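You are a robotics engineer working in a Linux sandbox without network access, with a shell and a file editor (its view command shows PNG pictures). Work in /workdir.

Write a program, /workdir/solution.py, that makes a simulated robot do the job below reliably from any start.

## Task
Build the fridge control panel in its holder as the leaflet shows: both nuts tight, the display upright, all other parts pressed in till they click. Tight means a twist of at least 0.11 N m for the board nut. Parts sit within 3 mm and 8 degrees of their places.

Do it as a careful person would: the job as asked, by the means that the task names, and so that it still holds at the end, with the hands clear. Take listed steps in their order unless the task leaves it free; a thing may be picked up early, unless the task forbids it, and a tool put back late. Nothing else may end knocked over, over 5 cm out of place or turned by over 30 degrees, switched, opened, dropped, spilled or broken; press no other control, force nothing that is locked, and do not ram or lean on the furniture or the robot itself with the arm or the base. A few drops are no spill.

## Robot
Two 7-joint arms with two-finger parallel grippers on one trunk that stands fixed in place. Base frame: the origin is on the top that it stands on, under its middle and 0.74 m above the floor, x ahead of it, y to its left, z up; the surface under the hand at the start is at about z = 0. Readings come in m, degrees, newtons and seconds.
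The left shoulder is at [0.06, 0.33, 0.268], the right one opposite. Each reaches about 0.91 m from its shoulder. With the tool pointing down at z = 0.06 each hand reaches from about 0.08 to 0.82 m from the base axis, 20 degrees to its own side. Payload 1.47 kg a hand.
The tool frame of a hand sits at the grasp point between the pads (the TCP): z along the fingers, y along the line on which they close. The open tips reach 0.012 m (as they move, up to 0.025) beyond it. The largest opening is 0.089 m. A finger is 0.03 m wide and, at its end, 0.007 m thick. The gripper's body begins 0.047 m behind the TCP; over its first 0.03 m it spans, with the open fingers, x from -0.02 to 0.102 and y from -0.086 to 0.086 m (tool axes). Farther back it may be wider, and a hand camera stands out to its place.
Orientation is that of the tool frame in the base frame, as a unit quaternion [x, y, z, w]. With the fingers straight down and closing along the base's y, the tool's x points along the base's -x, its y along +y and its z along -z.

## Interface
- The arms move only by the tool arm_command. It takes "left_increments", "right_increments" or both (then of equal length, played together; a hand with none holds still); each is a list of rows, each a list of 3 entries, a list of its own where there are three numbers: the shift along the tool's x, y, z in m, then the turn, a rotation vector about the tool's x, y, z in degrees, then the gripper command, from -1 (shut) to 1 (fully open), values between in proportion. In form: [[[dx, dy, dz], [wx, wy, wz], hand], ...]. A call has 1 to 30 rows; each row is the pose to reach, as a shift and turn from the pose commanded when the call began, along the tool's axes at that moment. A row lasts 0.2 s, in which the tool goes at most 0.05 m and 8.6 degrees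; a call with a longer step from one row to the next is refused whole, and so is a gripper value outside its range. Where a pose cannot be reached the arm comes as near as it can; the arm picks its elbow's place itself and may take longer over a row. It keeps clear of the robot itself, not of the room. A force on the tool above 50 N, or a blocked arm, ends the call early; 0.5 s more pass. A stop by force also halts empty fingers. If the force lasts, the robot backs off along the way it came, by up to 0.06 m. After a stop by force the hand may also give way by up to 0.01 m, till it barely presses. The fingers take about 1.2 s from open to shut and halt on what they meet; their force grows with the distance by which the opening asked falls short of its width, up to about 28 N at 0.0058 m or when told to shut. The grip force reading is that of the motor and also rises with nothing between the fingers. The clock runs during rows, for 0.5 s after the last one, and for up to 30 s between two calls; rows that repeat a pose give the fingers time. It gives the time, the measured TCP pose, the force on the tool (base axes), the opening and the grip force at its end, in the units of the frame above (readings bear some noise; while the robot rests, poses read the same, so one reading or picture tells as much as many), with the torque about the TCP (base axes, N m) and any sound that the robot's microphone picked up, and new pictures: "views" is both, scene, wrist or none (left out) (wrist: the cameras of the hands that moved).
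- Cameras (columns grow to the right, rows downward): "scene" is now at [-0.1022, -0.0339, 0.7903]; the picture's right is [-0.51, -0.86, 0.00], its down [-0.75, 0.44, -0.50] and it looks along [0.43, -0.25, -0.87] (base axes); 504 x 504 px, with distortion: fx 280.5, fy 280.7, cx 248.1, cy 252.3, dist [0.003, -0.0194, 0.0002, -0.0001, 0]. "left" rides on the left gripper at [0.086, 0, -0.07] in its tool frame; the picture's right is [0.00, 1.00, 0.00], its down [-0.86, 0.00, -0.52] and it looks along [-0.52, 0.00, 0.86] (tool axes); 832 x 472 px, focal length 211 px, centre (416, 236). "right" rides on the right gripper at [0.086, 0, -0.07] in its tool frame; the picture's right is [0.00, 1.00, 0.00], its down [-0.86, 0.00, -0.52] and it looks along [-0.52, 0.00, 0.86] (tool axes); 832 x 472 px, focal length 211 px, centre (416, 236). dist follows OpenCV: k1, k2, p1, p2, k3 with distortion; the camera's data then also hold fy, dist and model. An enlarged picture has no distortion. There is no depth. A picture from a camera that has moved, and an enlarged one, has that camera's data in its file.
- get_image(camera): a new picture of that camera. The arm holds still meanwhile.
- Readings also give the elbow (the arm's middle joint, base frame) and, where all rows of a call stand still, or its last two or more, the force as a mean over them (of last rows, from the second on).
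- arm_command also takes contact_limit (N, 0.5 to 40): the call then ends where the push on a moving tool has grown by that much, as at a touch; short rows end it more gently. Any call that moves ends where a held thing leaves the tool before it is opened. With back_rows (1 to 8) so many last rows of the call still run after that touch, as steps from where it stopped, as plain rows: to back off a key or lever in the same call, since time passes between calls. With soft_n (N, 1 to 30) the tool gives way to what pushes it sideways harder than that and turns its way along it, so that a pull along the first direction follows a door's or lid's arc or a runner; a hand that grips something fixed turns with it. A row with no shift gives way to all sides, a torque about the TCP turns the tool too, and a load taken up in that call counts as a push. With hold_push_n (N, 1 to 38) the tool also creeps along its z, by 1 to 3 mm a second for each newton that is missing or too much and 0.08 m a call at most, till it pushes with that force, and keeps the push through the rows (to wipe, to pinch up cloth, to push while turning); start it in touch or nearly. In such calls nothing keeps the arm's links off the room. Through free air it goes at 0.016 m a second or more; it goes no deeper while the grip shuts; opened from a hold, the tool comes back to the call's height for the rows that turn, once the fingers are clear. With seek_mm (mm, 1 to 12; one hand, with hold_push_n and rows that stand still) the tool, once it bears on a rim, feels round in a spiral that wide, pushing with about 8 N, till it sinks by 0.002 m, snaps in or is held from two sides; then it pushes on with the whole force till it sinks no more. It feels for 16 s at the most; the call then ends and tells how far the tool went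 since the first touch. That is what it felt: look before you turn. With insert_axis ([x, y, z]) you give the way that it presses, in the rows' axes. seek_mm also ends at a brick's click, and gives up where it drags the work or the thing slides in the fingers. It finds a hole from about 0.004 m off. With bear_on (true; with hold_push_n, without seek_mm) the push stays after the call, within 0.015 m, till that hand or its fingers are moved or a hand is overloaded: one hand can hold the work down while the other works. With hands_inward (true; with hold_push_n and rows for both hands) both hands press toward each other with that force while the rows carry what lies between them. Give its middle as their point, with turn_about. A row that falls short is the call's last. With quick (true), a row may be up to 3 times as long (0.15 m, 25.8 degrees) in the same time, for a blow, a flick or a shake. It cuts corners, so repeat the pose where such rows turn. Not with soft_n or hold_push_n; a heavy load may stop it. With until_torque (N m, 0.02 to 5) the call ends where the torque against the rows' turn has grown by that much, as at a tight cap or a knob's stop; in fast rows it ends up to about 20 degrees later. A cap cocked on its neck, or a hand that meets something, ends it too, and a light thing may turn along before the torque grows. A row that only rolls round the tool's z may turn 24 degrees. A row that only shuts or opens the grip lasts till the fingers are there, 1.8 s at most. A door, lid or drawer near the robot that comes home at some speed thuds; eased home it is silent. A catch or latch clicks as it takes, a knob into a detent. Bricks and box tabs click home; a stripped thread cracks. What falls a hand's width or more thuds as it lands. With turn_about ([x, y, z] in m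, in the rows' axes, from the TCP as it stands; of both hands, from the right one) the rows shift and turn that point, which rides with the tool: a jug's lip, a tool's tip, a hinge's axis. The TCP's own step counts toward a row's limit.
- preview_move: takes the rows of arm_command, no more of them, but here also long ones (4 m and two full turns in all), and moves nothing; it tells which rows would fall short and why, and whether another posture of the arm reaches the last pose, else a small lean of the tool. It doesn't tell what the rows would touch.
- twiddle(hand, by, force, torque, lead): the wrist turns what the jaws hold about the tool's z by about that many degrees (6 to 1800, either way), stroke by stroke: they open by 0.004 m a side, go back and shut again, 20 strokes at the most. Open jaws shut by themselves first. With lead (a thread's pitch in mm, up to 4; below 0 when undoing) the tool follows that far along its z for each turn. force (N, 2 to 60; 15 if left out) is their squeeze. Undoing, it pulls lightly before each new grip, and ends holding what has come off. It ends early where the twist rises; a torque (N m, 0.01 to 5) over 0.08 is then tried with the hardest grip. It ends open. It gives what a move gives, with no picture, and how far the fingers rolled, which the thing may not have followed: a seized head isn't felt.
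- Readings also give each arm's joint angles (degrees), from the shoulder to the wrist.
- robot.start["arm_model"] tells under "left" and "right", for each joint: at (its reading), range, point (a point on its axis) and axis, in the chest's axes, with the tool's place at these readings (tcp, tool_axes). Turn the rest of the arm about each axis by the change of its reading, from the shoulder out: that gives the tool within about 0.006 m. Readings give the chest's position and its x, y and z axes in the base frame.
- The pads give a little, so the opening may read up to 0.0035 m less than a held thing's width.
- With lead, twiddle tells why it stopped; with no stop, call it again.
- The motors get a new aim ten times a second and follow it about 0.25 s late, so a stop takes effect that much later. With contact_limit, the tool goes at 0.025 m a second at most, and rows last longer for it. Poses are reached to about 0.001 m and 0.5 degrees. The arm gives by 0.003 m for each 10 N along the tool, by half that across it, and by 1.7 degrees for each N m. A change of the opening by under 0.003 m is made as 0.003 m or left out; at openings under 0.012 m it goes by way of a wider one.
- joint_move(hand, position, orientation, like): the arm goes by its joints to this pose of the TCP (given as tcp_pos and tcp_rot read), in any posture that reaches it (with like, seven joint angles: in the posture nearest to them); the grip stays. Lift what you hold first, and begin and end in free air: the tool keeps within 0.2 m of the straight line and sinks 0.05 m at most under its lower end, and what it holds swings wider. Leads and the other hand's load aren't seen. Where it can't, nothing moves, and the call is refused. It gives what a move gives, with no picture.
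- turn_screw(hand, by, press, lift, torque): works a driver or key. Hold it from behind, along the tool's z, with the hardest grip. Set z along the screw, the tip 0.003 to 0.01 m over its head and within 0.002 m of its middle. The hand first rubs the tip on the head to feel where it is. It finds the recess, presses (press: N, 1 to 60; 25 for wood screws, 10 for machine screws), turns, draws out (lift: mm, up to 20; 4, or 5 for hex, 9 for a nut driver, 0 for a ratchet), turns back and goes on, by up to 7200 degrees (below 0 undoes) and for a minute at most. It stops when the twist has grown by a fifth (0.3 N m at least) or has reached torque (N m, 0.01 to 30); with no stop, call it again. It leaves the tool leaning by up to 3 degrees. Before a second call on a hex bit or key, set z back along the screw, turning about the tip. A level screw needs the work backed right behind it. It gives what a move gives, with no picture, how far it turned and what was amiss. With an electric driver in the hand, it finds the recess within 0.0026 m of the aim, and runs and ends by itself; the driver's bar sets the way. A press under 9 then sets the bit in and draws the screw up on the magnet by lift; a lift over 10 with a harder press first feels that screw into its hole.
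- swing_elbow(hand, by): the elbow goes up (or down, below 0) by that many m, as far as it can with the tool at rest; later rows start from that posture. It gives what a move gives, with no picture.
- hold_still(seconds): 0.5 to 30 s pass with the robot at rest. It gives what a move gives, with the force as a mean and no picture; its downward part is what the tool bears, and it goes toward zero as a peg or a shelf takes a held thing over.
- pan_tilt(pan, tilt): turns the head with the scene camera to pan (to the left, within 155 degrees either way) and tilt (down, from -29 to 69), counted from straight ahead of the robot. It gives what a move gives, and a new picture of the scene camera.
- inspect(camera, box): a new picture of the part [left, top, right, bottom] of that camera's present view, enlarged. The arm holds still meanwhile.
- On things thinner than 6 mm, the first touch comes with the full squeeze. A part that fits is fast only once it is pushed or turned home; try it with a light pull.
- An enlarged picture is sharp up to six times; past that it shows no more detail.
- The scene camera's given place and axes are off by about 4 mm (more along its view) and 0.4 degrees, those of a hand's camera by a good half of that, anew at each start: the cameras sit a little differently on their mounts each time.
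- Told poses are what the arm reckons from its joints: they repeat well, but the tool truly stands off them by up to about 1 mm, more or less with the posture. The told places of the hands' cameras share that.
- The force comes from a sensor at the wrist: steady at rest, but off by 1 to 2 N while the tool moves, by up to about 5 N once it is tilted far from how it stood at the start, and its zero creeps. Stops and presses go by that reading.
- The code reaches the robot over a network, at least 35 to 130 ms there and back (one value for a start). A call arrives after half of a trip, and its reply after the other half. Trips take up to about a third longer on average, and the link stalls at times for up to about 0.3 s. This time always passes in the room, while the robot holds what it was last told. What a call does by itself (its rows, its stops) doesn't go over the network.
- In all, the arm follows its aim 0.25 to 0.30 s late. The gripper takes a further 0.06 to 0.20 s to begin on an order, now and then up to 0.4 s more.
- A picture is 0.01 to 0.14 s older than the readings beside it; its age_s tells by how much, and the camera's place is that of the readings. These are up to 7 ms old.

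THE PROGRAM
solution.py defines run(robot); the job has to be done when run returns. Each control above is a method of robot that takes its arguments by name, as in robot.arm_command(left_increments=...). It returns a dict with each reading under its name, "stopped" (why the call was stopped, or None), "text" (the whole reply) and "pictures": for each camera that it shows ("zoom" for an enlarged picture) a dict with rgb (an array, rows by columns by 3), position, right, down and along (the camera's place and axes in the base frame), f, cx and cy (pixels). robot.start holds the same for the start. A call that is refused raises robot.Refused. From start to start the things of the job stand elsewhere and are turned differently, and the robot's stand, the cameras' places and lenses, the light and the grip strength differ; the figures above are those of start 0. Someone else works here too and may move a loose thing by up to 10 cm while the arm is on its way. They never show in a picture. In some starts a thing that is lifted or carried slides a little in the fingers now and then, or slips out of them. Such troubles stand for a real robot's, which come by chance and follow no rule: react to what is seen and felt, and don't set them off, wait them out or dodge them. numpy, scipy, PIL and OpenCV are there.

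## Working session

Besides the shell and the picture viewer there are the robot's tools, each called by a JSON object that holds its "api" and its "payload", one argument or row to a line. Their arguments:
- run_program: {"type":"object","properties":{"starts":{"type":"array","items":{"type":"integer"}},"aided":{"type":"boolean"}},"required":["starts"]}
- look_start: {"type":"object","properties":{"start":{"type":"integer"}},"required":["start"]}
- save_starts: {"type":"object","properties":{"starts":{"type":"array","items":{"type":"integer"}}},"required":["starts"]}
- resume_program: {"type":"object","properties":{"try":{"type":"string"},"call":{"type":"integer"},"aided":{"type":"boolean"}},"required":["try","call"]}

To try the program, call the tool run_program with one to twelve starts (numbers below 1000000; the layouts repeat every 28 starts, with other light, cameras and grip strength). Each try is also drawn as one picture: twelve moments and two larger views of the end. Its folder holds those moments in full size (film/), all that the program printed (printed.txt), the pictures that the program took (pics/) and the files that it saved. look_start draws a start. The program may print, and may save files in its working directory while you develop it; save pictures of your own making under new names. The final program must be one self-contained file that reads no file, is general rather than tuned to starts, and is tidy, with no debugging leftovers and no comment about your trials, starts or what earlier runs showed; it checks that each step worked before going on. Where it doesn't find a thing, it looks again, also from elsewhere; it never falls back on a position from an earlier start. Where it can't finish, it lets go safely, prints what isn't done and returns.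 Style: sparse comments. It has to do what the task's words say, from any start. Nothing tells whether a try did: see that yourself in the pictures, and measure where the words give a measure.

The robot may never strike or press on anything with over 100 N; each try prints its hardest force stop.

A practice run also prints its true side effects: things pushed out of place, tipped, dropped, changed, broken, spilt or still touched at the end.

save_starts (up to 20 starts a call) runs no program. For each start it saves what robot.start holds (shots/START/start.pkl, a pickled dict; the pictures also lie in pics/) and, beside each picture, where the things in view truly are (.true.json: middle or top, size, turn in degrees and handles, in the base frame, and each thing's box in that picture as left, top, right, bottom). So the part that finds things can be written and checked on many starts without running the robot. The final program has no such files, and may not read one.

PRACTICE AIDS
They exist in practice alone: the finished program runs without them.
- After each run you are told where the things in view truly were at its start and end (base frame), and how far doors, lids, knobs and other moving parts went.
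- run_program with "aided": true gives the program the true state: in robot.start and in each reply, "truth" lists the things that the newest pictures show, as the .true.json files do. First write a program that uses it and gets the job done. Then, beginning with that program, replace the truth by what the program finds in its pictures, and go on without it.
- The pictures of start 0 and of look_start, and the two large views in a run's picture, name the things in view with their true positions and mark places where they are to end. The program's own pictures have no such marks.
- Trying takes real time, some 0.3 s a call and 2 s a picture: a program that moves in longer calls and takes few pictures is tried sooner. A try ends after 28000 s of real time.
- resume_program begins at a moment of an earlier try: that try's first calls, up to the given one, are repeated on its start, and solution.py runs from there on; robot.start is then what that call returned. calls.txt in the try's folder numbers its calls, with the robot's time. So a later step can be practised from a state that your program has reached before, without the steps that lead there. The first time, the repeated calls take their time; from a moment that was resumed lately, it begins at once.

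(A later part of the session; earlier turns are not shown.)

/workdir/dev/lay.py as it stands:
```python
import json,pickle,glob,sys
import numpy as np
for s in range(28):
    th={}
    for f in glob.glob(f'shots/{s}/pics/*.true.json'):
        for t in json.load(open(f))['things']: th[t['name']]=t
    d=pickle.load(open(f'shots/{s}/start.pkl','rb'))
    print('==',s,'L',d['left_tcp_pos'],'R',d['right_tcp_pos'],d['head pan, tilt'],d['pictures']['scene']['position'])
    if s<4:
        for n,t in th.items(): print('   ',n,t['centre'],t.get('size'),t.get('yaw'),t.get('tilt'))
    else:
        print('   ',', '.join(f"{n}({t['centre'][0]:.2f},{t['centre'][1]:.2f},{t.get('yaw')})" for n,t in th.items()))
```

```bash
cd /workdir; sed -i "s/d\['head pan, tilt'\]/d.get('head pan, tilt')/" dev/lay.py; python3 dev/lay.py | tail -17; python3 -c "
import pickle
d=pickle.load(open('shots/20/start.pkl','rb'))
print(d['text'])
for c,p in d['pictures'].items(): print(c,{a:(b if a!='rgb' else b.shape) for a,b in p.items()})
"
```

```text
    circuit board(0.23,-0.39,-89.0), board nut(0.39,-0.62,-171.0), fuse(0.41,-0.21,-105.0), relay(0.19,-0.20,-32.0), buzzer(0.17,-0.39,136.0), number display(0.37,-0.12,-171.0), panel cover(0.48,-0.40,-91.0), orange key cap(0.41,-0.44,-104.0), blue key cap(0.58,-0.52,115.0), green key cap(0.07,-0.58,-98.0), dishcloth(0.39,0.02,None), scouring block(0.27,0.15,0.0), fuse rest(0.41,-0.21,-105.0), mist bottle(0.27,0.22,-90.0), board rest(0.23,-0.39,-89.0)
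== 20 L [0.462, -0.007, 0.2867] R [0.4478, -0.4219, 0.2687] None [-1.6267  3.5926  0.9625]
    circuit board(0.15,-0.04,-94.0), board nut(0.54,-0.33,88.0), fuse(0.41,0.01,-81.0), relay(0.51,0.07,-99.0), buzzer(0.39,-0.18,-40.0), number display(0.28,0.09,75.0), panel cover(0.50,-0.13,-88.0), orange key cap(0.27,-0.38,13.0), blue key cap(0.52,-0.38,24.0), leaflet(0.65,-0.06,-91.0), fuse rest(0.41,0.01,-81.0), panel back plate(0.32,-0.17,-90.0), dishcloth(0.39,0.22,None), board rest(0.20,-0.13,-74.0)
== 21 L [0.4619, -0.0218, 0.2671] R [0.2923, -0.4504, 0.3548] [-25.2, 60.2] [-0.0993 -0.0286  0.7902]
    circuit board(0.23,-0.21,-91.0), board nut(0.21,-0.50,-7.0), fuse(0.46,-0.06,-114.0), relay(0.32,0.09,5.0), buzzer(0.39,-0.26,156.0), number display(0.10,-0.17,151.0), panel cover(0.48,-0.32,-90.0), orange key cap(0.41,-0.38,-31.0), blue key cap(0.42,-0.33,21.0), green key cap(0.24,-0.44,25.0), fuse rest(0.46,-0.06,-114.0), dishcloth(0.39,0.17,None), panel back plate(0.32,-0.21,-90.0), leaflet(0.66,-0.28,-89.0), board rest(0.23,-0.21,-91.0)
== 22 L [0.4603, -0.0479, 0.2274] R [0.3423, -0.4104, 0.3457] None [-1.5257  3.5607  1.2415]
    circuit board(0.20,-0.13,-92.0), board nut(0.27,0.09,123.0), fuse(0.36,0.06,-84.0), relay(0.23,0.16,110.0), buzzer(0.14,-0.12,148.0), number display(0.20,-0.34,106.0), panel cover(0.48,-0.20,-92.0), orange key cap(0.32,-0.39,-27.0), blue key cap(0.42,-0.07,121.0), green key cap(0.27,-0.37,-161.0), leaflet(0.64,-0.10,-88.0), fuse rest(0.36,0.06,-84.0), panel back plate(0.32,-0.17,-90.0), board rest(0.20,-0.13,-92.0), dishcloth(0.39,0.22,None)
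== 23 L [0.4624, -0.0164, 0.3416] R [0.3715, -0.4256, 0.2809] [-14.8, 62.7] [-0.0981 -0.0164  0.7874]
    circuit board(0.23,-0.18,-90.0), board nut(0.31,-0.42,19.0), fuse(0.32,0.06,-105.0), relay(0.22,0.00,1.0), buzzer(0.20,0.10,-23.0), number display(0.41,-0.27,-118.0), panel cover(0.49,-0.10,-92.0), orange key cap(0.25,-0.42,-149.0), blue key cap(0.18,-0.36,15.0), green key cap(0.09,-0.22,122.0), leaflet(0.65,-0.11,-93.0), fuse rest(0.33,0.06,-105.0), panel back plate(0.32,-0.17,-90.0), board rest(0.23,-0.18,-90.0), dishcloth(0.39,0.22,None)
== 24 L [0.4623, -0.0204, 0.3174] R [0.3479, -0.4051, 0.3379] None [-0.9112  2.2176  1.4731]
    circuit board(0.12,-0.11,178.0), board nut(0.27,-0.39,116.0), fuse(0.40,-0.04,-104.0), relay(0.13,-0.21,147.0), buzzer(0.40,-0.21,-25.0), number display(0.38,-0.43,-41.0), panel cover(0.47,-0.10,-93.0), orange key cap(0.20,-0.35,-126.0), green key cap(0.22,-0.41,28.0), leaflet(0.64,-0.15,-93.0), fuse rest(0.40,-0.04,-104.0), panel back plate(0.32,-0.17,-90.0), dishcloth(0.39,0.22,None), board rest(0.22,-0.14,-88.0)
== 25 L [0.3847, -0.0739, 0.3321] R [0.0662, -0.6238, 0.3399] [-38.5, 57.9] [-0.1054 -0.0434  0.793 ]
    circuit board(0.20,-0.31,-106.0), board nut(0.35,-0.57,-110.0), fuse(0.39,-0.17,-72.0), relay(0.47,-0.12,-150.0), buzzer(0.21,-0.53,-167.0), number display(0.29,-0.04,-138.0), panel cover(0.48,-0.39,-94.0), orange key cap(0.23,-0.56,-168.0), blue key cap(0.20,-0.61,-112.0), green key cap(0.15,-0.56,-17.0), dishcloth(0.39,0.02,None), fuse rest(0.39,-0.17,-72.0), scouring block(0.27,0.15,0.0), leaflet(0.63,-0.32,-91.0), mist bottle(0.27,0.22,-90.0)
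== 26 L [0.4616, -0.0236, 0.3444] R [0.2692, -0.3766, 0.3532] [-27.3, 60.9] [-0.1012 -0.0305  0.7895]
    circuit board(0.17,-0.30,85.0), board nut(0.19,-0.01,-84.0), fuse(0.48,0.01,-81.0), relay(0.39,0.06,13.0), buzzer(0.41,-0.20,41.0), number display(0.32,-0.43,37.0), panel cover(0.48,-0.21,-90.0), orange key cap(0.36,-0.37,16.0), blue key cap(0.38,-0.31,-93.0), green key cap(0.39,-0.07,156.0), fuse rest(0.48,0.01,-81.0), leaflet(0.62,-0.18,-91.0), panel back plate(0.32,-0.17,-90.0), board rest(0.21,-0.16,-92.0), dishcloth(0.39,0.22,None)
== 27 L [0.3869, -0.0598, 0.3105] R [0.3594, -0.4091, 0.2922] [-20.5, 63.1] [-0.1004 -0.0222  0.787 ]
    circuit board(0.21,-0.05,92.0), board nut(0.21,-0.28,-121.0), fuse(0.41,0.01,-98.0), relay(0.39,0.09,64.0), number display(0.40,-0.21,147.0), panel cover(0.48,-0.08,-94.0), orange key cap(0.30,-0.46,78.0), blue key cap(0.25,-0.41,-119.0), green key cap(0.20,-0.40,-118.0), fuse rest(0.41,0.01,-98.0), panel back plate(0.32,-0.17,-90.0), board rest(0.21,-0.13,-88.0), leaflet(0.65,-0.21,-93.0), dishcloth(0.39,0.22,None)
time: 0.0
left_tcp_pos: [0.462, -0.007, 0.2867]
left_tcp_rot: [-0.001, 1.0, 0.001, -0.001]
left_contact_force: [0.0, 0.0, 0.0]
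left_moment: [0.0, 0.0, 0.0]
left_opening: 0.0889
left_gripper_force: 0.1
left_joint angles: [30.2, 9.4, 10.7, 96.0, -1.8, 75.0, -138.6]
left_elbow: [0.14, 0.2722, 0.5488]
right_tcp_pos: [0.4478, -0.4219, 0.2687]
right_tcp_rot: [0.0, 1.0, 0.0, 0.0]
right_contact_force: [0.0, 0.0, 0.0]
right_moment: [0.0, 0.0, 0.0]
right_opening: 0.0889
right_gripper_force: 0.0
right_joint angles: [-66.9, -23.0, 46.4, 125.3, 17.3, 71.9, 151.6]
right_elbow: [0.063, -0.2402, 0.5521]
chest position: [-0.0001, -0.0002, 0.268]
chest axes: [[1.0, 0.0004, 0.0], [-0.0004, 1.0, 0.0], [0.0, 0.0, 1.0]]
scene {'position': array([-1.6267,  3.5926,  0.9625]), 'right': array([-0.9777, -0.2101,  0.    ]), 'down': array([-0.0288,  0.134 , -0.9906]), 'along': array([ 0.2082, -0.9684, -0.1371]), 'f': 559.8, 'cx': 248.1, 'cy': 252.3, 'fy': 560.3, 'dist': array([ 0.003 , -0.0194,  0.0002, -0.0001,  0.    ]), 'model': 'radial', 'age_s': 0.049, 'rgb': (504, 504, 3)}
right {'position': array([ 0.3621, -0.4218,  0.34  ]), 'right': array([-5.e-04,  1.e+00, -4.e-04]), 'down': array([8.568e-01, 6.000e-04, 5.156e-01]), 'along': array([ 5.156e-01, -1.000e-04, -8.568e-01]), 'f': 210.9, 'cx': 416.0, 'cy': 236.0, 'age_s': 0.051, 'rgb': (472, 832, 3)}
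left {'position': array([ 0.3774, -0.0069,  0.3571]), 'right': array([-0.0023,  1.    ,  0.0013]), 'down': array([0.8575, 0.0012, 0.5145]), 'along': array([ 0.5145,  0.0023, -0.8575]), 'f': 210.9, 'cx': 416.0, 'cy': 236.0, 'age_s': 0.037, 'rgb': (472, 832, 3)}
```

```bash
cd /workdir; cat > solution.py <<'E'
import numpy as np, pickle
from PIL import Image
def run(robot):
    r = robot.inspect(camera='scene', box=[110,70,290,230])
    print(r['text'])
    for k,p in r['pictures'].items(): print(k,{a:(b if a!='rgb' else b.shape) for a,b in p.items()})
    r = robot.inspect(camera='right', box=[400,220,740,455])
    for k,p in r['pictures'].items(): print(k,{a:(b if a!='rgb' else b.shape) for a,b in p.items()})
    r = robot.inspect(camera='left', box=[100,0,400,150])
    r = robot.inspect(camera='left', box=[230,0,400,150])
    r = robot.inspect(camera='left', box=[240,150,420,250])
    r = robot.joint_move(hand='left', position=[0.35,0.1,0.3], orientation=[0,1,0,0])
    print(r['text'])
    r = robot.joint_move(hand='right', position=[0.3,-0.55,0.3], orientation=[0,1,0,0])
    r = robot.pan_tilt(pan=-20,tilt=42)
    r = robot.inspect(camera='scene', box=[170,170,340,340])
E
```

```text
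(no output)
```

{"api": "run_program", "payload": {
  "starts": [0],
  "aided": true
}}

```text
start 0: the program ran to its end; ended at 5 s after 9 calls; force stops 1, the hardest at 68 N; side effects: none; picture: runs/003_start0/film.png
truly, at the start (base frame, m): circuit board middle [0.225, -0.229, 0.025], turned -88.0 degrees; board nut middle [0.251, 0.008, 0.006], turned 31.0 degrees; fuse middle [0.403, -0.107, 0.015], turned -92.0 degrees; relay middle [0.498, -0.054, 0.009], turned 173.0 degrees; buzzer middle [0.199, -0.499, 0.009], turned 5.0 degrees; number display middle [0.105, -0.206, 0.009], turned -161.0 degrees; panel cover middle [0.48, -0.265, 0.017], turned -90.0 degrees; orange key cap middle [0.4, -0.173, 0.008], turned 173.0 degrees; blue key cap middle [0.118, -0.267, 0.008], turned 13.0 degrees; green key cap middle [0.414, -0.303, 0.008], turned -34.0 degrees; fuse rest middle [0.404, -0.107, 0.007], turned -92.0 degrees; dishcloth middle [0.391, 0.124, 0.016], its own corners [[0.37, 0.105, 0.001], [0.388, 0.019, 0.009], [0.335, 0.132, 0.035], [0.481, 0.217, 0.001]], 32% lying open; leaflet middle [0.637, -0.286, 0.133], turned -94.0 degrees; panel back plate middle [0.315, -0.265, 0.026], turned -90.0 degrees; board rest middle [0.225, -0.229, 0.006], turned -88.0 degrees; scouring block middle [0.265, 0.246, 0.039], turned 0.0 degrees
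truly, at the end (base frame, m): circuit board middle [0.225, -0.229, 0.025], turned -88.0 degrees; board nut middle [0.251, 0.008, 0.006], turned 31.0 degrees; board nut middle [0.142, -0.468, 0.006], turned -73.0 degrees; fuse middle [0.403, -0.107, 0.015], turned -92.0 degrees; relay middle [0.498, -0.054, 0.009], turned 173.0 degrees; buzzer middle [0.199, -0.499, 0.009], turned 5.0 degrees; number display middle [0.105, -0.206, 0.009], turned -161.0 degrees; panel cover middle [0.48, -0.265, 0.017], turned -90.0 degrees; orange key cap middle [0.4, -0.173, 0.008], turned 173.0 degrees; blue key cap middle [0.118, -0.267, 0.008], turned 13.0 degrees; green key cap middle [0.414, -0.303, 0.008], turned -34.0 degrees; dishcloth middle [0.391, 0.124, 0.016], its own corners [[0.37, 0.105, 0.001], [0.388, 0.019, 0.009], [0.335, 0.132, 0.035], [0.481, 0.217, 0.001]], 32% lying open; scouring block middle [0.265, 0.246, 0.039], turned 0.0 degrees; mist bottle middle [0.265, 0.317, 0.056], turned -90.0 degrees; fuse rest middle [0.404, -0.107, 0.007], turned -92.0 degrees; panel back plate middle [0.315, -0.265, 0.026], turned -90.0 degrees
2.78 times; it has an f, cx and cy of its own
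zoom {'position': array([-0.1022, -0.0339,  0.7903]), 'right': array([-0.5056, -0.8628,  0.    ]), 'down': array([-0.7483,  0.4385, -0.4977]), 'along': array([ 0.4294, -0.2516, -0.8674]), 'f': 780.6, 'cx': 387.0, 'cy': 538.2, 'age_s': 0.093, 'rgb': (504, 504, 3)}
zoom {'position': array([ 0.3282, -0.4893,  0.3611]), 'right': array([ 0.0018,  1.    , -0.0011]), 'down': array([ 0.8556, -0.0009,  0.5175]), 'along': array([ 0.5175, -0.0019, -0.8556]), 'f': 423.6, 'cx': 106.7, 'cy': 32.1, 'age_s': 0.107, 'rgb': (472, 832, 3)}
time: 2.7
left_tcp_pos: [0.3502, 0.0995, 0.2997]
left_tcp_rot: [0.0, 1.0, -0.001, 0.0]
left_contact_force: [0.1, 0.0, -0.1]
left_moment: [0.0, 0.02, 0.0]
left_opening: 0.0887
left_gripper_force: 0.0
left_joint angles: [52.8, -21.7, -12.1, 126.1, -4.5, 75.1, -137.4]
left_elbow: [0.0321, 0.3851, 0.559]
right_tcp_pos: [0.4141, -0.4893, 0.2896]
right_tcp_rot: [0.002, 1.0, 0.0, 0.0]
right_contact_force: [0.0, -0.2, 0.4]
right_moment: [0.02, 0.0, 0.01]
right_opening: 0.0887
right_gripper_force: 0.1
right_joint angles: [-67.7, -22.6, 36.9, 124.2, 13.9, 74.6, 143.5]
right_elbow: [0.0611, -0.2499, 0.5549]
chest position: [-0.0, 0.0, 0.2679]
chest axes: [[1.0, 0.0, 0.0], [0.0, 1.0, 0.0], [0.0, 0.0, 1.0]]
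head pan, tilt: [-30.4, 60.2]
```

```bash
cd /workdir; ls -R runs/003_start0; cat runs/003_start0/calls.txt
```

```text
runs/003_start0:
calls.txt
film
film.png
pics
printed.txt
solution.py

runs/003_start0/film:
00_0s.png
01_0s.png
02_0s.png
03_5s.png
04_5s.png
05_5s.png
06_5s.png
07_5s.png
08_5s.png
09_5s.png
10_5s.png
11_5s.png

runs/003_start0/pics:
000_left.json
000_left.png
000_right.json
000_right.png
000_scene.json
000_scene.png
001_zoom.json
001_zoom.png
002_zoom.json
002_zoom.png
003_zoom.json
003_zoom.png
004_zoom.json
004_zoom.png
005_zoom.json
005_zoom.png
008_scene.json
008_scene.png
009_zoom.json
009_zoom.png
1 0.2 s inspect
2 0.3 s inspect
3 0.5 s inspect
4 0.6 s inspect
5 0.7 s inspect
6 2.7 s joint_move
7 4.0 s joint_move
8 5.3 s pan_tilt
9 5.4 s inspect
```

View /workdir/runs/003_start0/film.png

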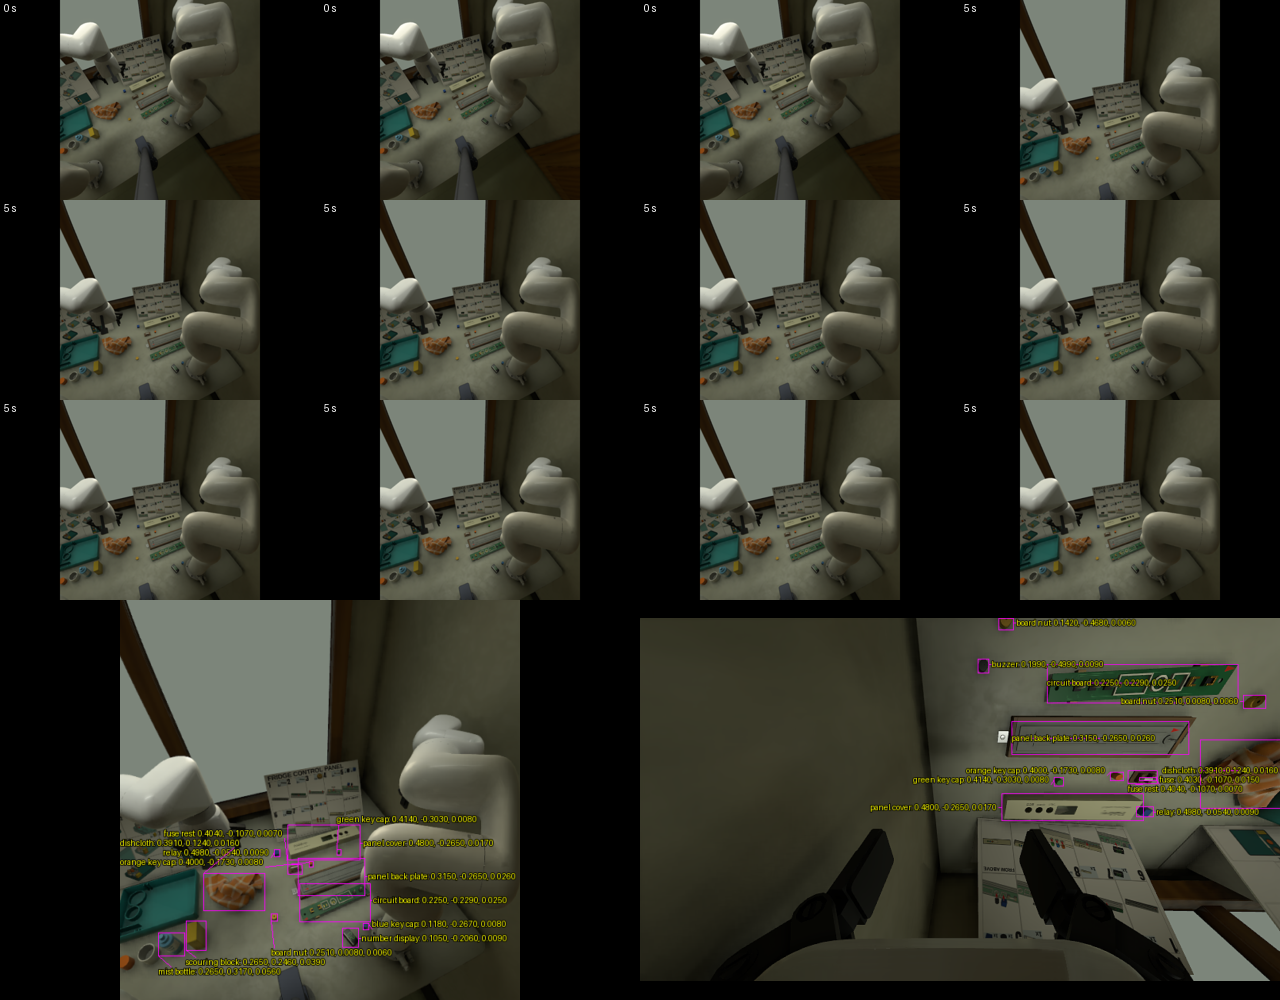

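```bash
cd /workdir; python3 -c "
from PIL import Image
p='runs/003_start0/pics/'
Image.open(p+'001_zoom.png').resize((1008,1008),Image.LANCZOS).save('pics/a.png')
Image.open(p+'002_zoom.png').rotate(180).resize((1664,944),Image.LANCZOS).save('pics/b.png')
"
```

```text
(no output)
```

View /workdir/pics/a.png

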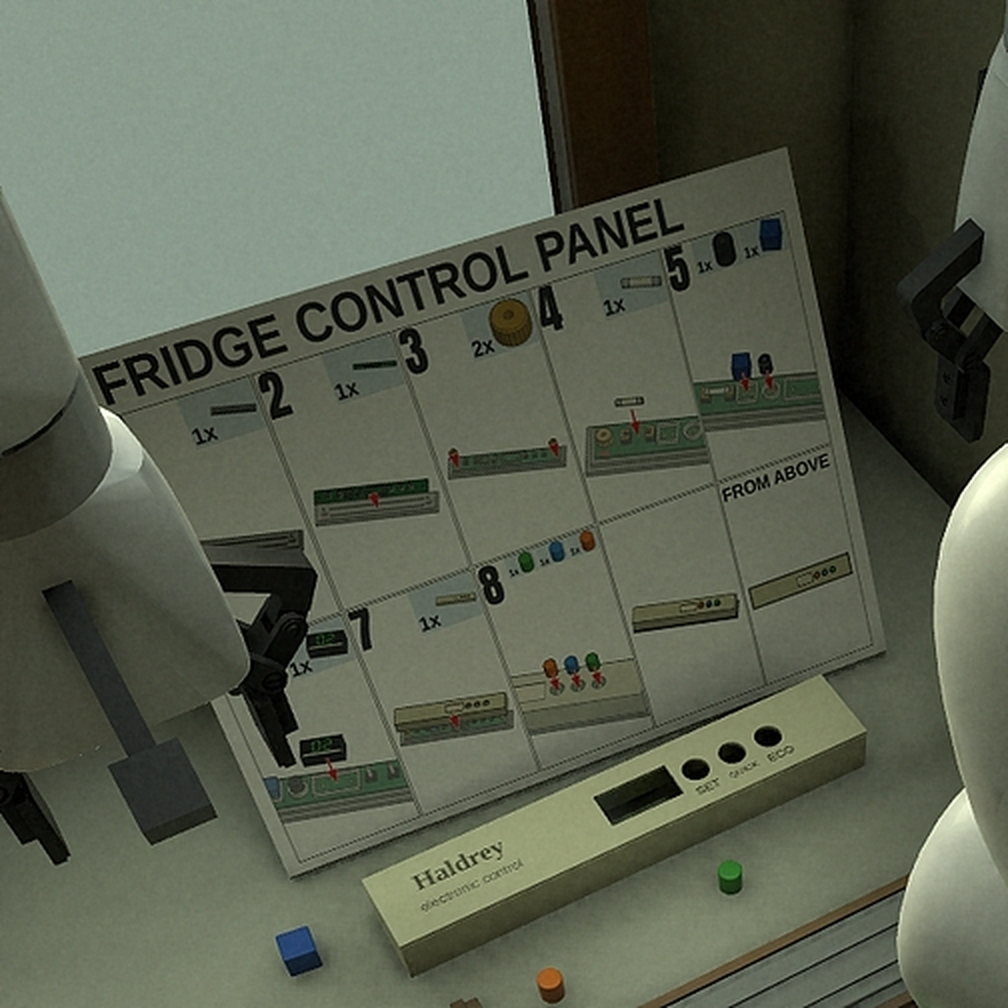

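View /workdir/runs/003_start0/pics/003_zoom.png

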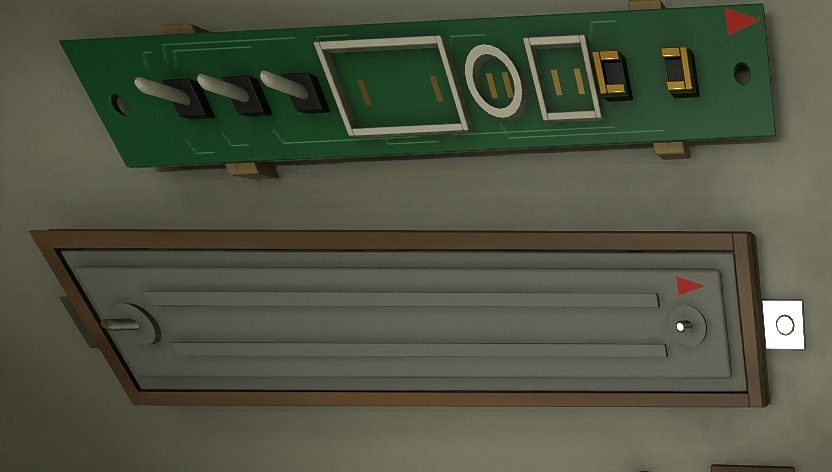

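```bash
cd /workdir; python3 -c "
from PIL import Image, ImageDraw
import pickle
for part in range(2):
    S=Image.new('RGB',(5*400,3*400))
    for i in range(14):
        s=part*14+i
        d=pickle.load(open(f'shots/{s}/start.pkl','rb'))
        im=Image.fromarray(d['pictures']['scene']['rgb']).resize((400,400))
        ImageDraw.Draw(im).text((5,5),str(s),fill='red')
        S.paste(im,(i%5*400,i//5*400))
    S.save(f'pics/sc{part}.png')
"
```

```text
(no output)
```

View /workdir/pics/sc0.png

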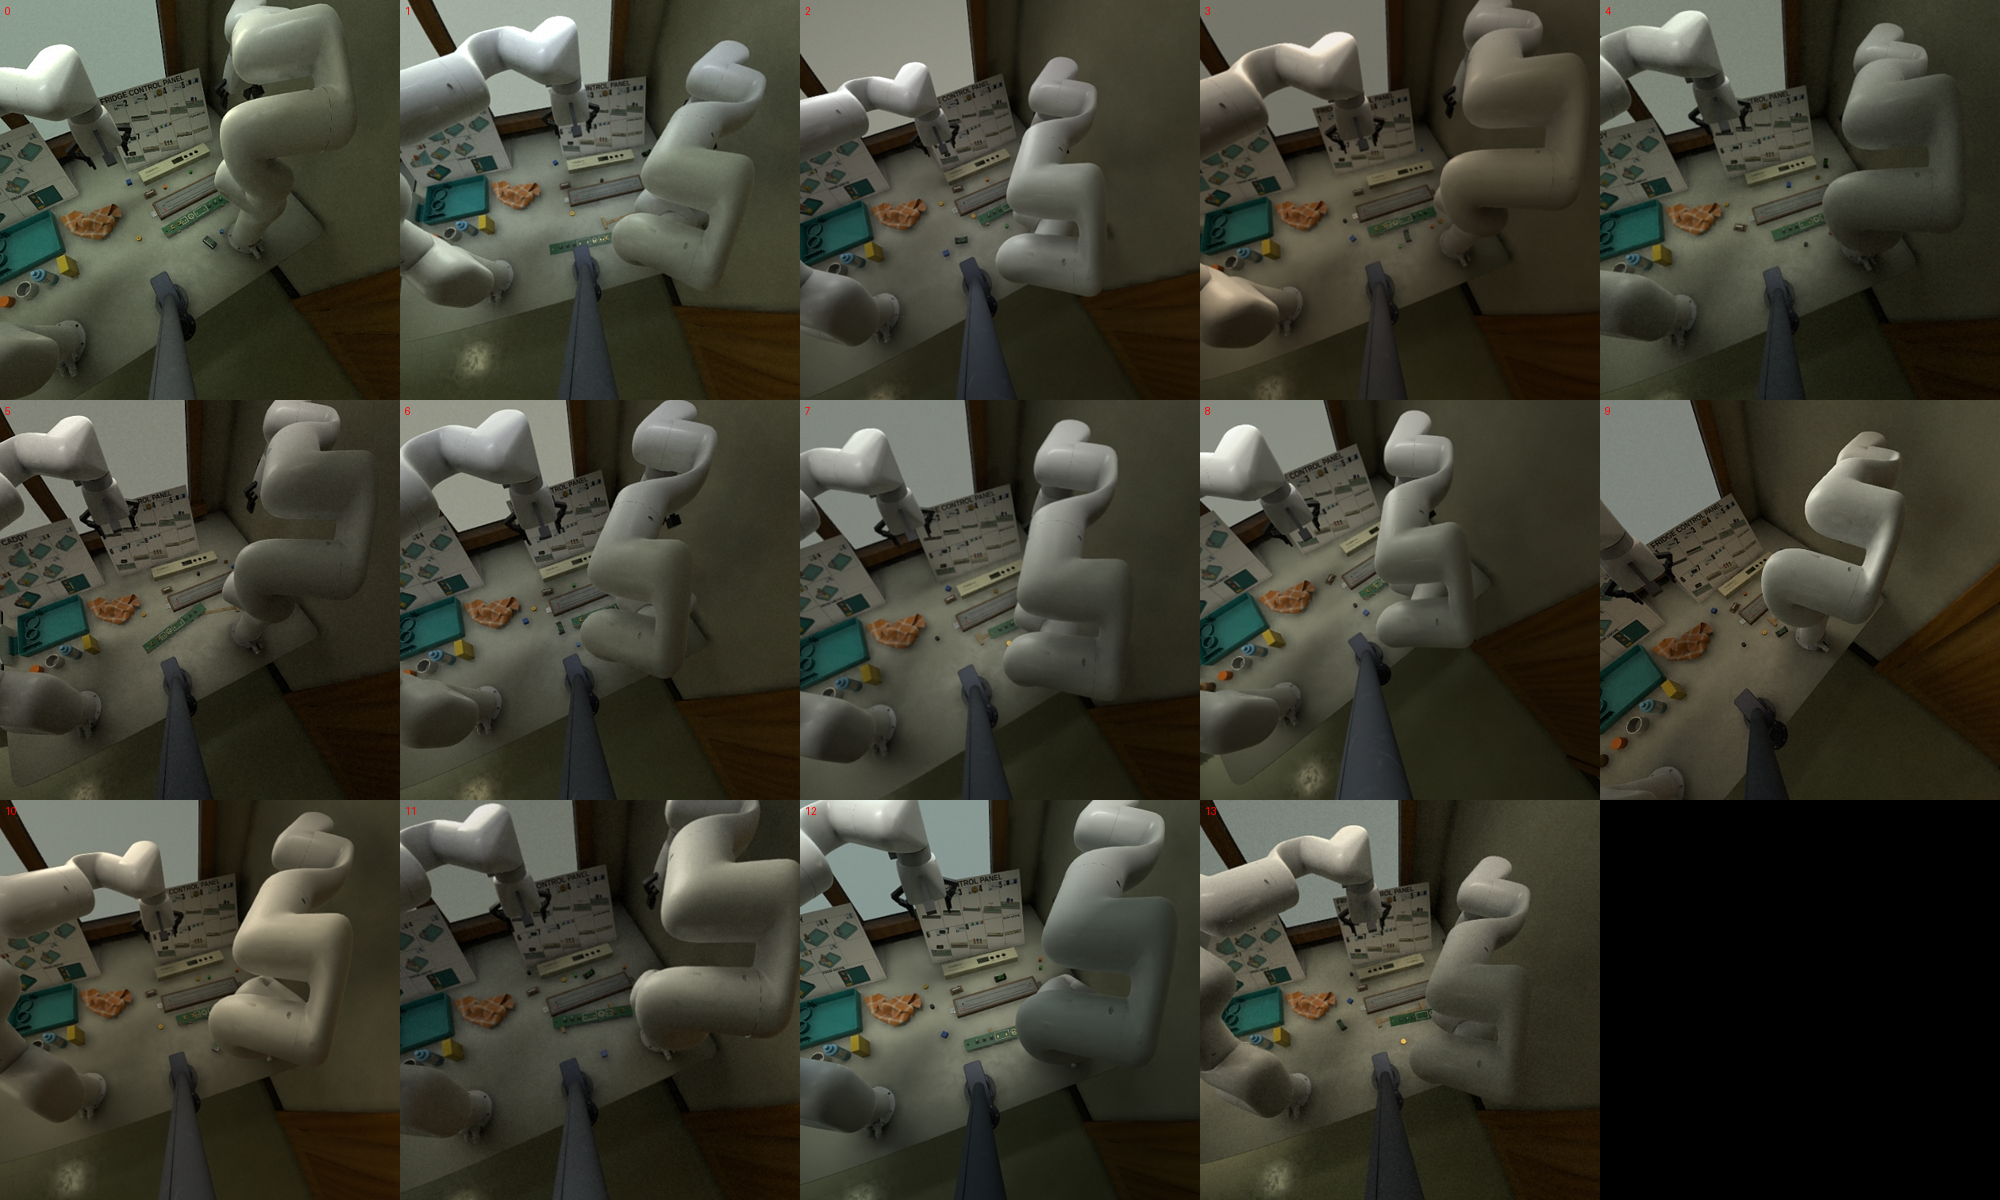

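View /workdir/pics/sc1.png

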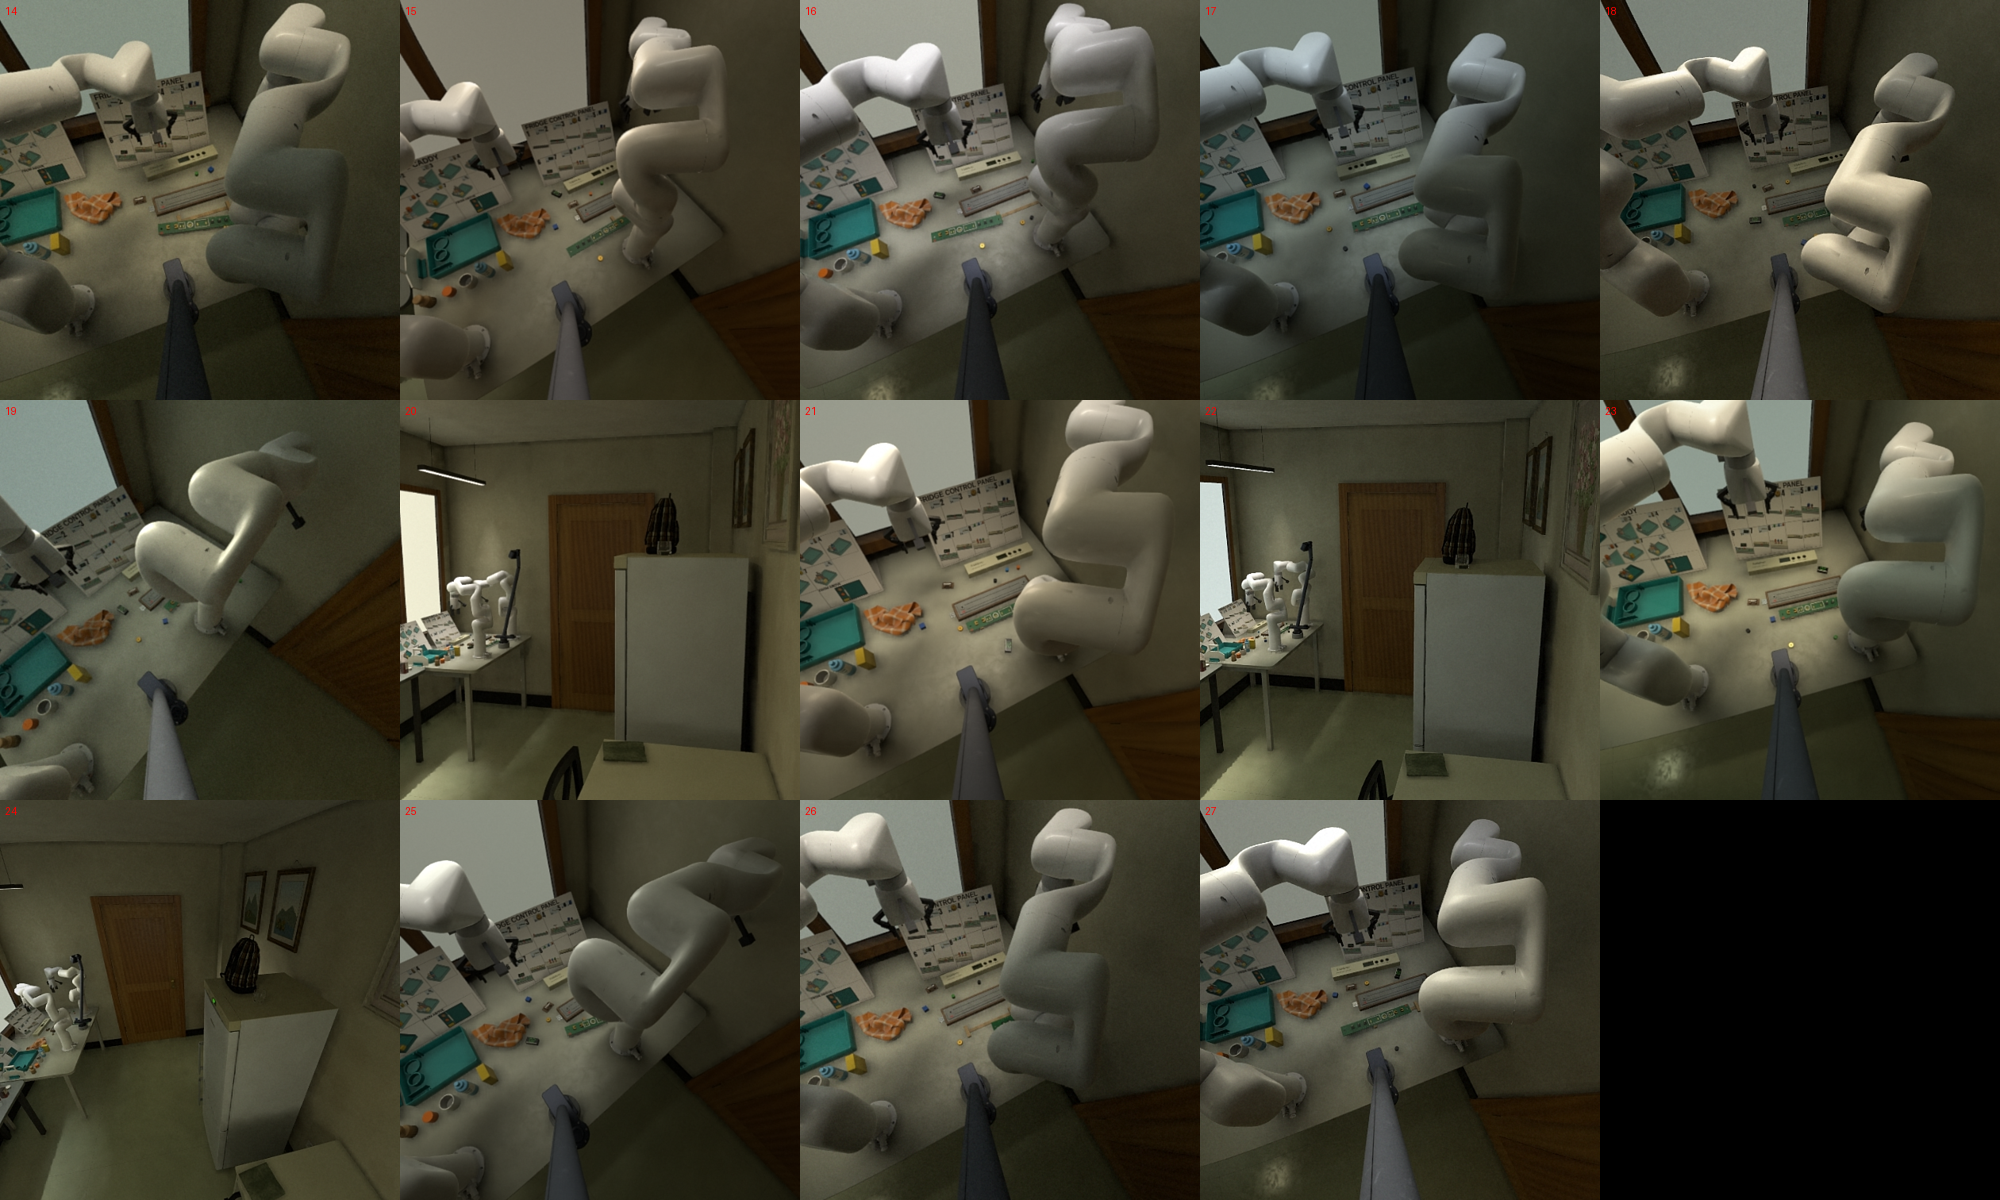

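```bash
cd /workdir; cat > dev/lib0.py <<'E'
import numpy as np, pickle, json
from scipy.spatial.transform import Rotation as Rot
np.set_printoptions(precision=4, suppress=True, linewidth=160)
CAMP=np.array([0.086,0,-0.07])
def down(yaw=0.0):
    return Rot.from_euler('z',yaw,degrees=True).as_matrix()@np.diag([-1.,1,-1])
class B:
    def __init__(s,robot):
        s.r=robot; s.last=robot.start; s.g={'left':1.0,'right':1.0}; s.truth={}; s.note(robot.start)
    def note(s,r):
        if 'left_tcp_pos' in r: s.last=r
        tr=r.get('truth')
        if tr:
            if isinstance(tr,dict): tr=tr.get('things',tr)
            for t in tr:
                n=t['name']
                if n=='board nut':
                    L=s.truth.setdefault('nuts',[])
                    L[:]=[q for q in L if np.linalg.norm(np.array(q['centre'])-t['centre'])>0.01]+[t]
                else: s.truth[n]=t
        return r
    def pose(s,h):
        return np.array(s.last[h+'_tcp_pos']),Rot.from_quat(s.last[h+'_tcp_rot']).as_matrix()
    def rows(s,h,p,R,g,step=0.04,turn=7):
        p0,R0=s.pose(h)
        if p is None: p=p0
        if R is None: R=R0
        d=R0.T@(np.array(p)-p0); w=Rot.from_matrix(R0.T@R).as_rotvec(degrees=True)
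        n=int(max(1,np.ceil(np.linalg.norm(d)/step),np.ceil(np.linalg.norm(w)/turn)))
        return [[list(map(float,d*k/n)),list(map(float,w*k/n)),float(g)] for k in range(1,n+1)]
    def move(s,h,p=None,R=None,g=None,step=0.04,hold=0,**kw):
        if g is not None: s.g[h]=g
        while True:
            rows=s.rows(h,p,R,s.g[h],step)
            more=len(rows)+hold>30
            rows=rows[:25] if more else rows+[rows[-1]]*hold
            r=s.note(s.r.arm_command(**{h+'_increments':rows},**kw))
            if r['stopped']: print('STOP',r['stopped'])
            if not more or r['stopped']: return r
    def jm(s,h,p,R,like=None):
        kw={} if like is None else {'like':list(map(float,like))}
        r=s.note(s.r.joint_move(hand=h,position=list(map(float,p)),orientation=list(map(float,Rot.from_matrix(R).as_quat())),**kw))
        if r['stopped']: print('STOP',r['stopped'])
        return r
    def cam(s,h):
        p,R=s.pose(h)
        a=np.radians(31.1)
        return p+R@CAMP, R@np.array([[0,-np.cos(a),-np.sin(a)],[1,0,0],[0,-np.sin(a),np.cos(a)]])
    def zoom(s,h,P,k=6):
        c,C=s.cam(h); q=C.T@(np.array(P)-c); u,v=416+211*q[:2]/q[2]
        w,hh=416/k,236/k
        u=min(max(u,w),832-w); v=min(max(v,hh),472-hh)
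        return s.note(s.r.inspect(camera=h,box=[int(round(x)) for x in (u-w,v-hh,u+w,v+hh)]))
    def show(s,h,tag=''):
        r=s.last
        print(tag,'t',r['time'],'p',r[h+'_tcp_pos'],'q',r[h+'_tcp_rot'],'F',r[h+'_contact_force'],'M',r[h+'_moment'],'op',r[h+'_opening'],'gf',r[h+'_gripper_force'],'J',r[h+'_joint angles'],'stop',r['stopped'])
E
cat > dev/e1.py <<'E'
def run(robot):
    b=B(robot); print(type(robot.start['truth']), str(robot.start['truth'])[:300])
    T=lambda n: np.array(b.truth[n]['centre'])
    b.move('left',[0.35,0.25,0.3],down(0))
    h='right'
    b.move(h,[0.42,-0.29,0.25],down(0)); b.show(h)
    b.note(robot.get_image(camera=h))
    for P in [(0.62,-0.12,0.19),(0.62,-0.2,0.19),(0.62,-0.29,0.19),(0.62,-0.37,0.19),(0.62,-0.45,0.19),(0.58,-0.12,0.07),(0.58,-0.2,0.07),(0.58,-0.29,0.07),(0.58,-0.37,0.07),(0.58,-0.45,0.07)]:
        pass
    b.move(h,[0.42,-0.29,0.14],down(0)@Rot.from_euler('y',0,degrees=True).as_matrix(),g=1); b.show(h)
    b.note(robot.get_image(camera=h))
    for n in ['relay','fuse','orange key cap','panel cover']:
        P=T(n)
        b.move(h,[P[0]-0.01,P[1],0.08],down(0)); b.show(h,n)
        b.zoom(h,P,4 if n!='panel cover' else 1.3)
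    for y in (-0.13,-0.265,-0.40):
        P=np.array([0.315,y,0.02])
        b.move(h,[P[0]+0.02,P[1],0.08],down(0)); b.show(h,'plate')
        b.zoom(h,P,2.5)
    for y in (-0.12,-0.2,-0.33):
        P=np.array([0.225,y,0.02])
        b.move(h,[P[0]+0.06,P[1],0.08],down(0)); b.show(h,'board')
        b.zoom(h,P,2.5)
    b.move(h,[0.3,-0.1,0.1],down(0))
    P=np.array(b.truth['nuts'][0]['centre']); print(b.truth['nuts'])
    P=np.array([0.251,0.008,0.006])
    b.move(h,[P[0]+0.0,P[1],0.06],down(0)); b.show(h,'nut'); b.zoom(h,P,4)
    b.move(h,[0.3,-0.15,0.12],down(0))
    b.move(h,[0.26,-0.15,0.1],down(0)); b.zoom(h,T('number display'),6); b.show(h)
    b.move(h,[0.3,-0.45,0.1],down(0)); b.zoom(h,T('buzzer'),6); b.show(h)
    b.move(h,[0.38,-0.29,0.2],down(0))
    b.move(h,[0.45,-0.29,0.2],down(0)@Rot.from_euler('y',-30,degrees=True).as_matrix()); b.show(h)
    b.note(robot.get_image(camera=h))
    for P in [(0.64,-0.16,0.16),(0.64,-0.29,0.16),(0.64,-0.42,0.16),(0.58,-0.16,0.05),(0.58,-0.29,0.05),(0.58,-0.42,0.05)]:
        b.zoom(h,P,4.5)
E
cat dev/lib0.py dev/e1.py > solution.py
```

```text
(no output)
```

{"api": "run_program", "payload": {
  "starts": [0],
  "aided": true
}}

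```text
start 0: the program ran to its end; ended at 34 s after 42 calls; force stops 0; side effects: none; picture: runs/004_start0/film.png
truly, at the start (base frame, m): circuit board middle [0.225, -0.229, 0.025], turned -88.0 degrees; board nut middle [0.251, 0.008, 0.006], turned 31.0 degrees; fuse middle [0.403, -0.107, 0.015], turned -92.0 degrees; relay middle [0.498, -0.054, 0.009], turned 173.0 degrees; buzzer middle [0.199, -0.499, 0.009], turned 5.0 degrees; number display middle [0.105, -0.206, 0.009], turned -161.0 degrees; panel cover middle [0.48, -0.265, 0.017], turned -90.0 degrees; orange key cap middle [0.4, -0.173, 0.008], turned 173.0 degrees; blue key cap middle [0.118, -0.267, 0.008], turned 13.0 degrees; green key cap middle [0.414, -0.303, 0.008], turned -34.0 degrees; fuse rest middle [0.404, -0.107, 0.007], turned -92.0 degrees; dishcloth middle [0.391, 0.124, 0.016], its own corners [[0.37, 0.105, 0.001], [0.388, 0.019, 0.009], [0.335, 0.132, 0.035], [0.481, 0.217, 0.001]], 32% lying open; leaflet middle [0.637, -0.286, 0.133], turned -94.0 degrees; panel back plate middle [0.315, -0.265, 0.026], turned -90.0 degrees; board rest middle [0.225, -0.229, 0.006], turned -88.0 degrees; scouring block middle [0.265, 0.246, 0.039], turned 0.0 degrees
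truly, at the end (base frame, m): circuit board middle [0.225, -0.229, 0.025], turned -88.0 degrees; board nut middle [0.251, 0.008, 0.006], turned 31.0 degrees; fuse middle [0.403, -0.107, 0.015], turned -92.0 degrees; relay middle [0.498, -0.054, 0.009], turned 173.0 degrees; buzzer middle [0.199, -0.499, 0.009], turned 5.0 degrees; number display middle [0.105, -0.206, 0.009], turned -161.0 degrees; panel cover middle [0.48, -0.265, 0.017], turned -90.0 degrees; orange key cap middle [0.4, -0.173, 0.008], turned 173.0 degrees; green key cap middle [0.414, -0.303, 0.008], turned -34.0 degrees; leaflet middle [0.637, -0.286, 0.133], turned -94.0 degrees; panel back plate middle [0.315, -0.265, 0.026], turned -90.0 degrees; fuse rest middle [0.404, -0.107, 0.007], turned -92.0 degrees; scouring block middle [0.265, 0.246, 0.039], turned 0.0 degrees; mist bottle middle [0.265, 0.317, 0.056], turned -90.0 degrees; board rest middle [0.225, -0.229, 0.006], turned -88.0 degrees; dishcloth middle [0.391, 0.124, 0.016], its own corners [[0.37, 0.105, 0.001], [0.388, 0.019, 0.009], [0.335, 0.132, 0.035], [0.481, 0.217, 0.001]], 32% lying open
 1.0, -0.001, 0.003] F [0.5, 0.0, -0.1] M [0.0, 0.08, 0.01] op 0.0887 gf 0.0 J [-59.2, -47.2, 90.8, 138.0, 58.5, 58.8, 172.1] stop None
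orange key cap t 10.5 p [0.391, -0.1729, 0.0803] q [-0.001, 1.0, 0.001, -0.001] F [0.0, 0.3, 0.0] M [-0.06, 0.0, 0.01] op 0.0887 gf 0.1 J [-59.7, -44.9, 85.3, 144.7, 57.2, 57.1, 163.6] stop None
panel cover t 12.0 p [0.4702, -0.2654, 0.0803] q [-0.001, 1.0, 0.001, -0.002] F [0.0, 0.1, 0.5] M [-0.03, -0.02, 0.0] op 0.0887 gf 0.1 J [-88.3, -41.1, 94.9, 135.2, 53.1, 55.2, 150.6] stop None
plate t 13.8 p [0.3344, -0.1291, 0.0784] q [0.0, 1.0, -0.002, 0.004] F [0.3, 0.0, 0.0] M [0.0, 0.04, 0.01] op 0.0887 gf 0.1 J [-42.8, -48.6, 81.5, 149.7, 59.7, 58.6, 172.9] stop None
plate t 15.3 p [0.3352, -0.2653, 0.0802] q [-0.002, 1.0, 0.002, -0.004] F [0.1, 0.1, 0.4] M [-0.02, 0.02, 0.0] op 0.0887 gf 0.0 J [-48.8, -46.0, 68.6, 160.7, 54.4, 55.9, 153.0] stop None
plate t 16.9 p [0.3342, -0.4003, 0.0808] q [0.004, 1.0, 0.0, 0.003] F [-0.2, 0.0, 0.2] M [-0.02, -0.03, 0.0] op 0.0887 gf 0.0 J [-68.3, -37.0, 60.8, 162.4, 45.6, 47.5, 132.7] stop None
board t 20.0 p [0.2847, -0.1204, 0.0794] q [-0.001, 1.0, -0.003, 0.0] F [-0.1, 0.0, 0.2] M [0.0, -0.02, 0.0] op 0.0887 gf 0.2 J [-31.3, -60.0, 77.6, 154.7, 65.4, 68.1, 175.5] stop None
board t 21.9 p [0.2852, -0.1843, 0.0795] q [-0.001, 1.0, 0.003, -0.002] F [0.0, 0.2, 0.4] M [-0.02, 0.0, 0.0] op 0.0887 gf 0.1 J [-31.5, -60.4, 71.4, 162.4, 63.6, 67.5, 166.5] stop None
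board t 23.5 p [0.2845, -0.2464, 0.0796] q [-0.001, 1.0, -0.001, 0.0] F [0.0, 0.4, 0.2] M [-0.06, 0.0, 0.01] op 0.0887 gf 0.1 J [-22.9, -46.1, 53.8, 170.1, 47.0, 52.4, 167.1] stop None
[{'name': 'board nut', 'centre': [0.251, 0.008, 0.006], 'size': [0.02, 0.019, 0.011], 'yaw': 31.0, 'tilt': 0, 'foot_top_z': [0.0, 0.011]}]
nut t 26.0 p [0.2966, -0.0924, 0.0977] q [0.0, 1.0, -0.001, -0.001] F [0.0, 0.3, 0.4] M [-0.05, 0.0, 0.0] op 0.0887 gf 0.0 J [-36.6, -68.2, 77.4, 148.1, 67.9, 78.0, 175.3] stop None
 t 28.3 p [0.2603, -0.1506, 0.1] q [0.0, 1.0, -0.003, -0.001] F [0.5, -0.2, 0.1] M [0.03, 0.07, 0.0] op 0.0887 gf 0.1 J [-26.2, -72.4, 69.7, 160.3, 64.9, 80.1, 172.7] stop None
 t 29.6 p [0.2708, -0.2335, 0.0992] q [0.001, 1.0, 0.0, 0.0] F [-0.1, 0.3, -0.1] M [-0.04, -0.01, -0.01] op 0.0887 gf 0.1 J [-29.2, -66.8, 61.0, 168.3, 57.2, 72.9, 161.6] stop None
 t 32.9 p [0.4493, -0.2888, 0.1997] q [-0.003, 0.966, 0.001, 0.257] F [0.4, 0.2, 0.2] M [-0.02, 0.06, -0.01] op 0.0887 gf 0.0 J [-48.6, -52.7, 57.7, 156.5, 66.8, 42.1, 140.6] stop None
```

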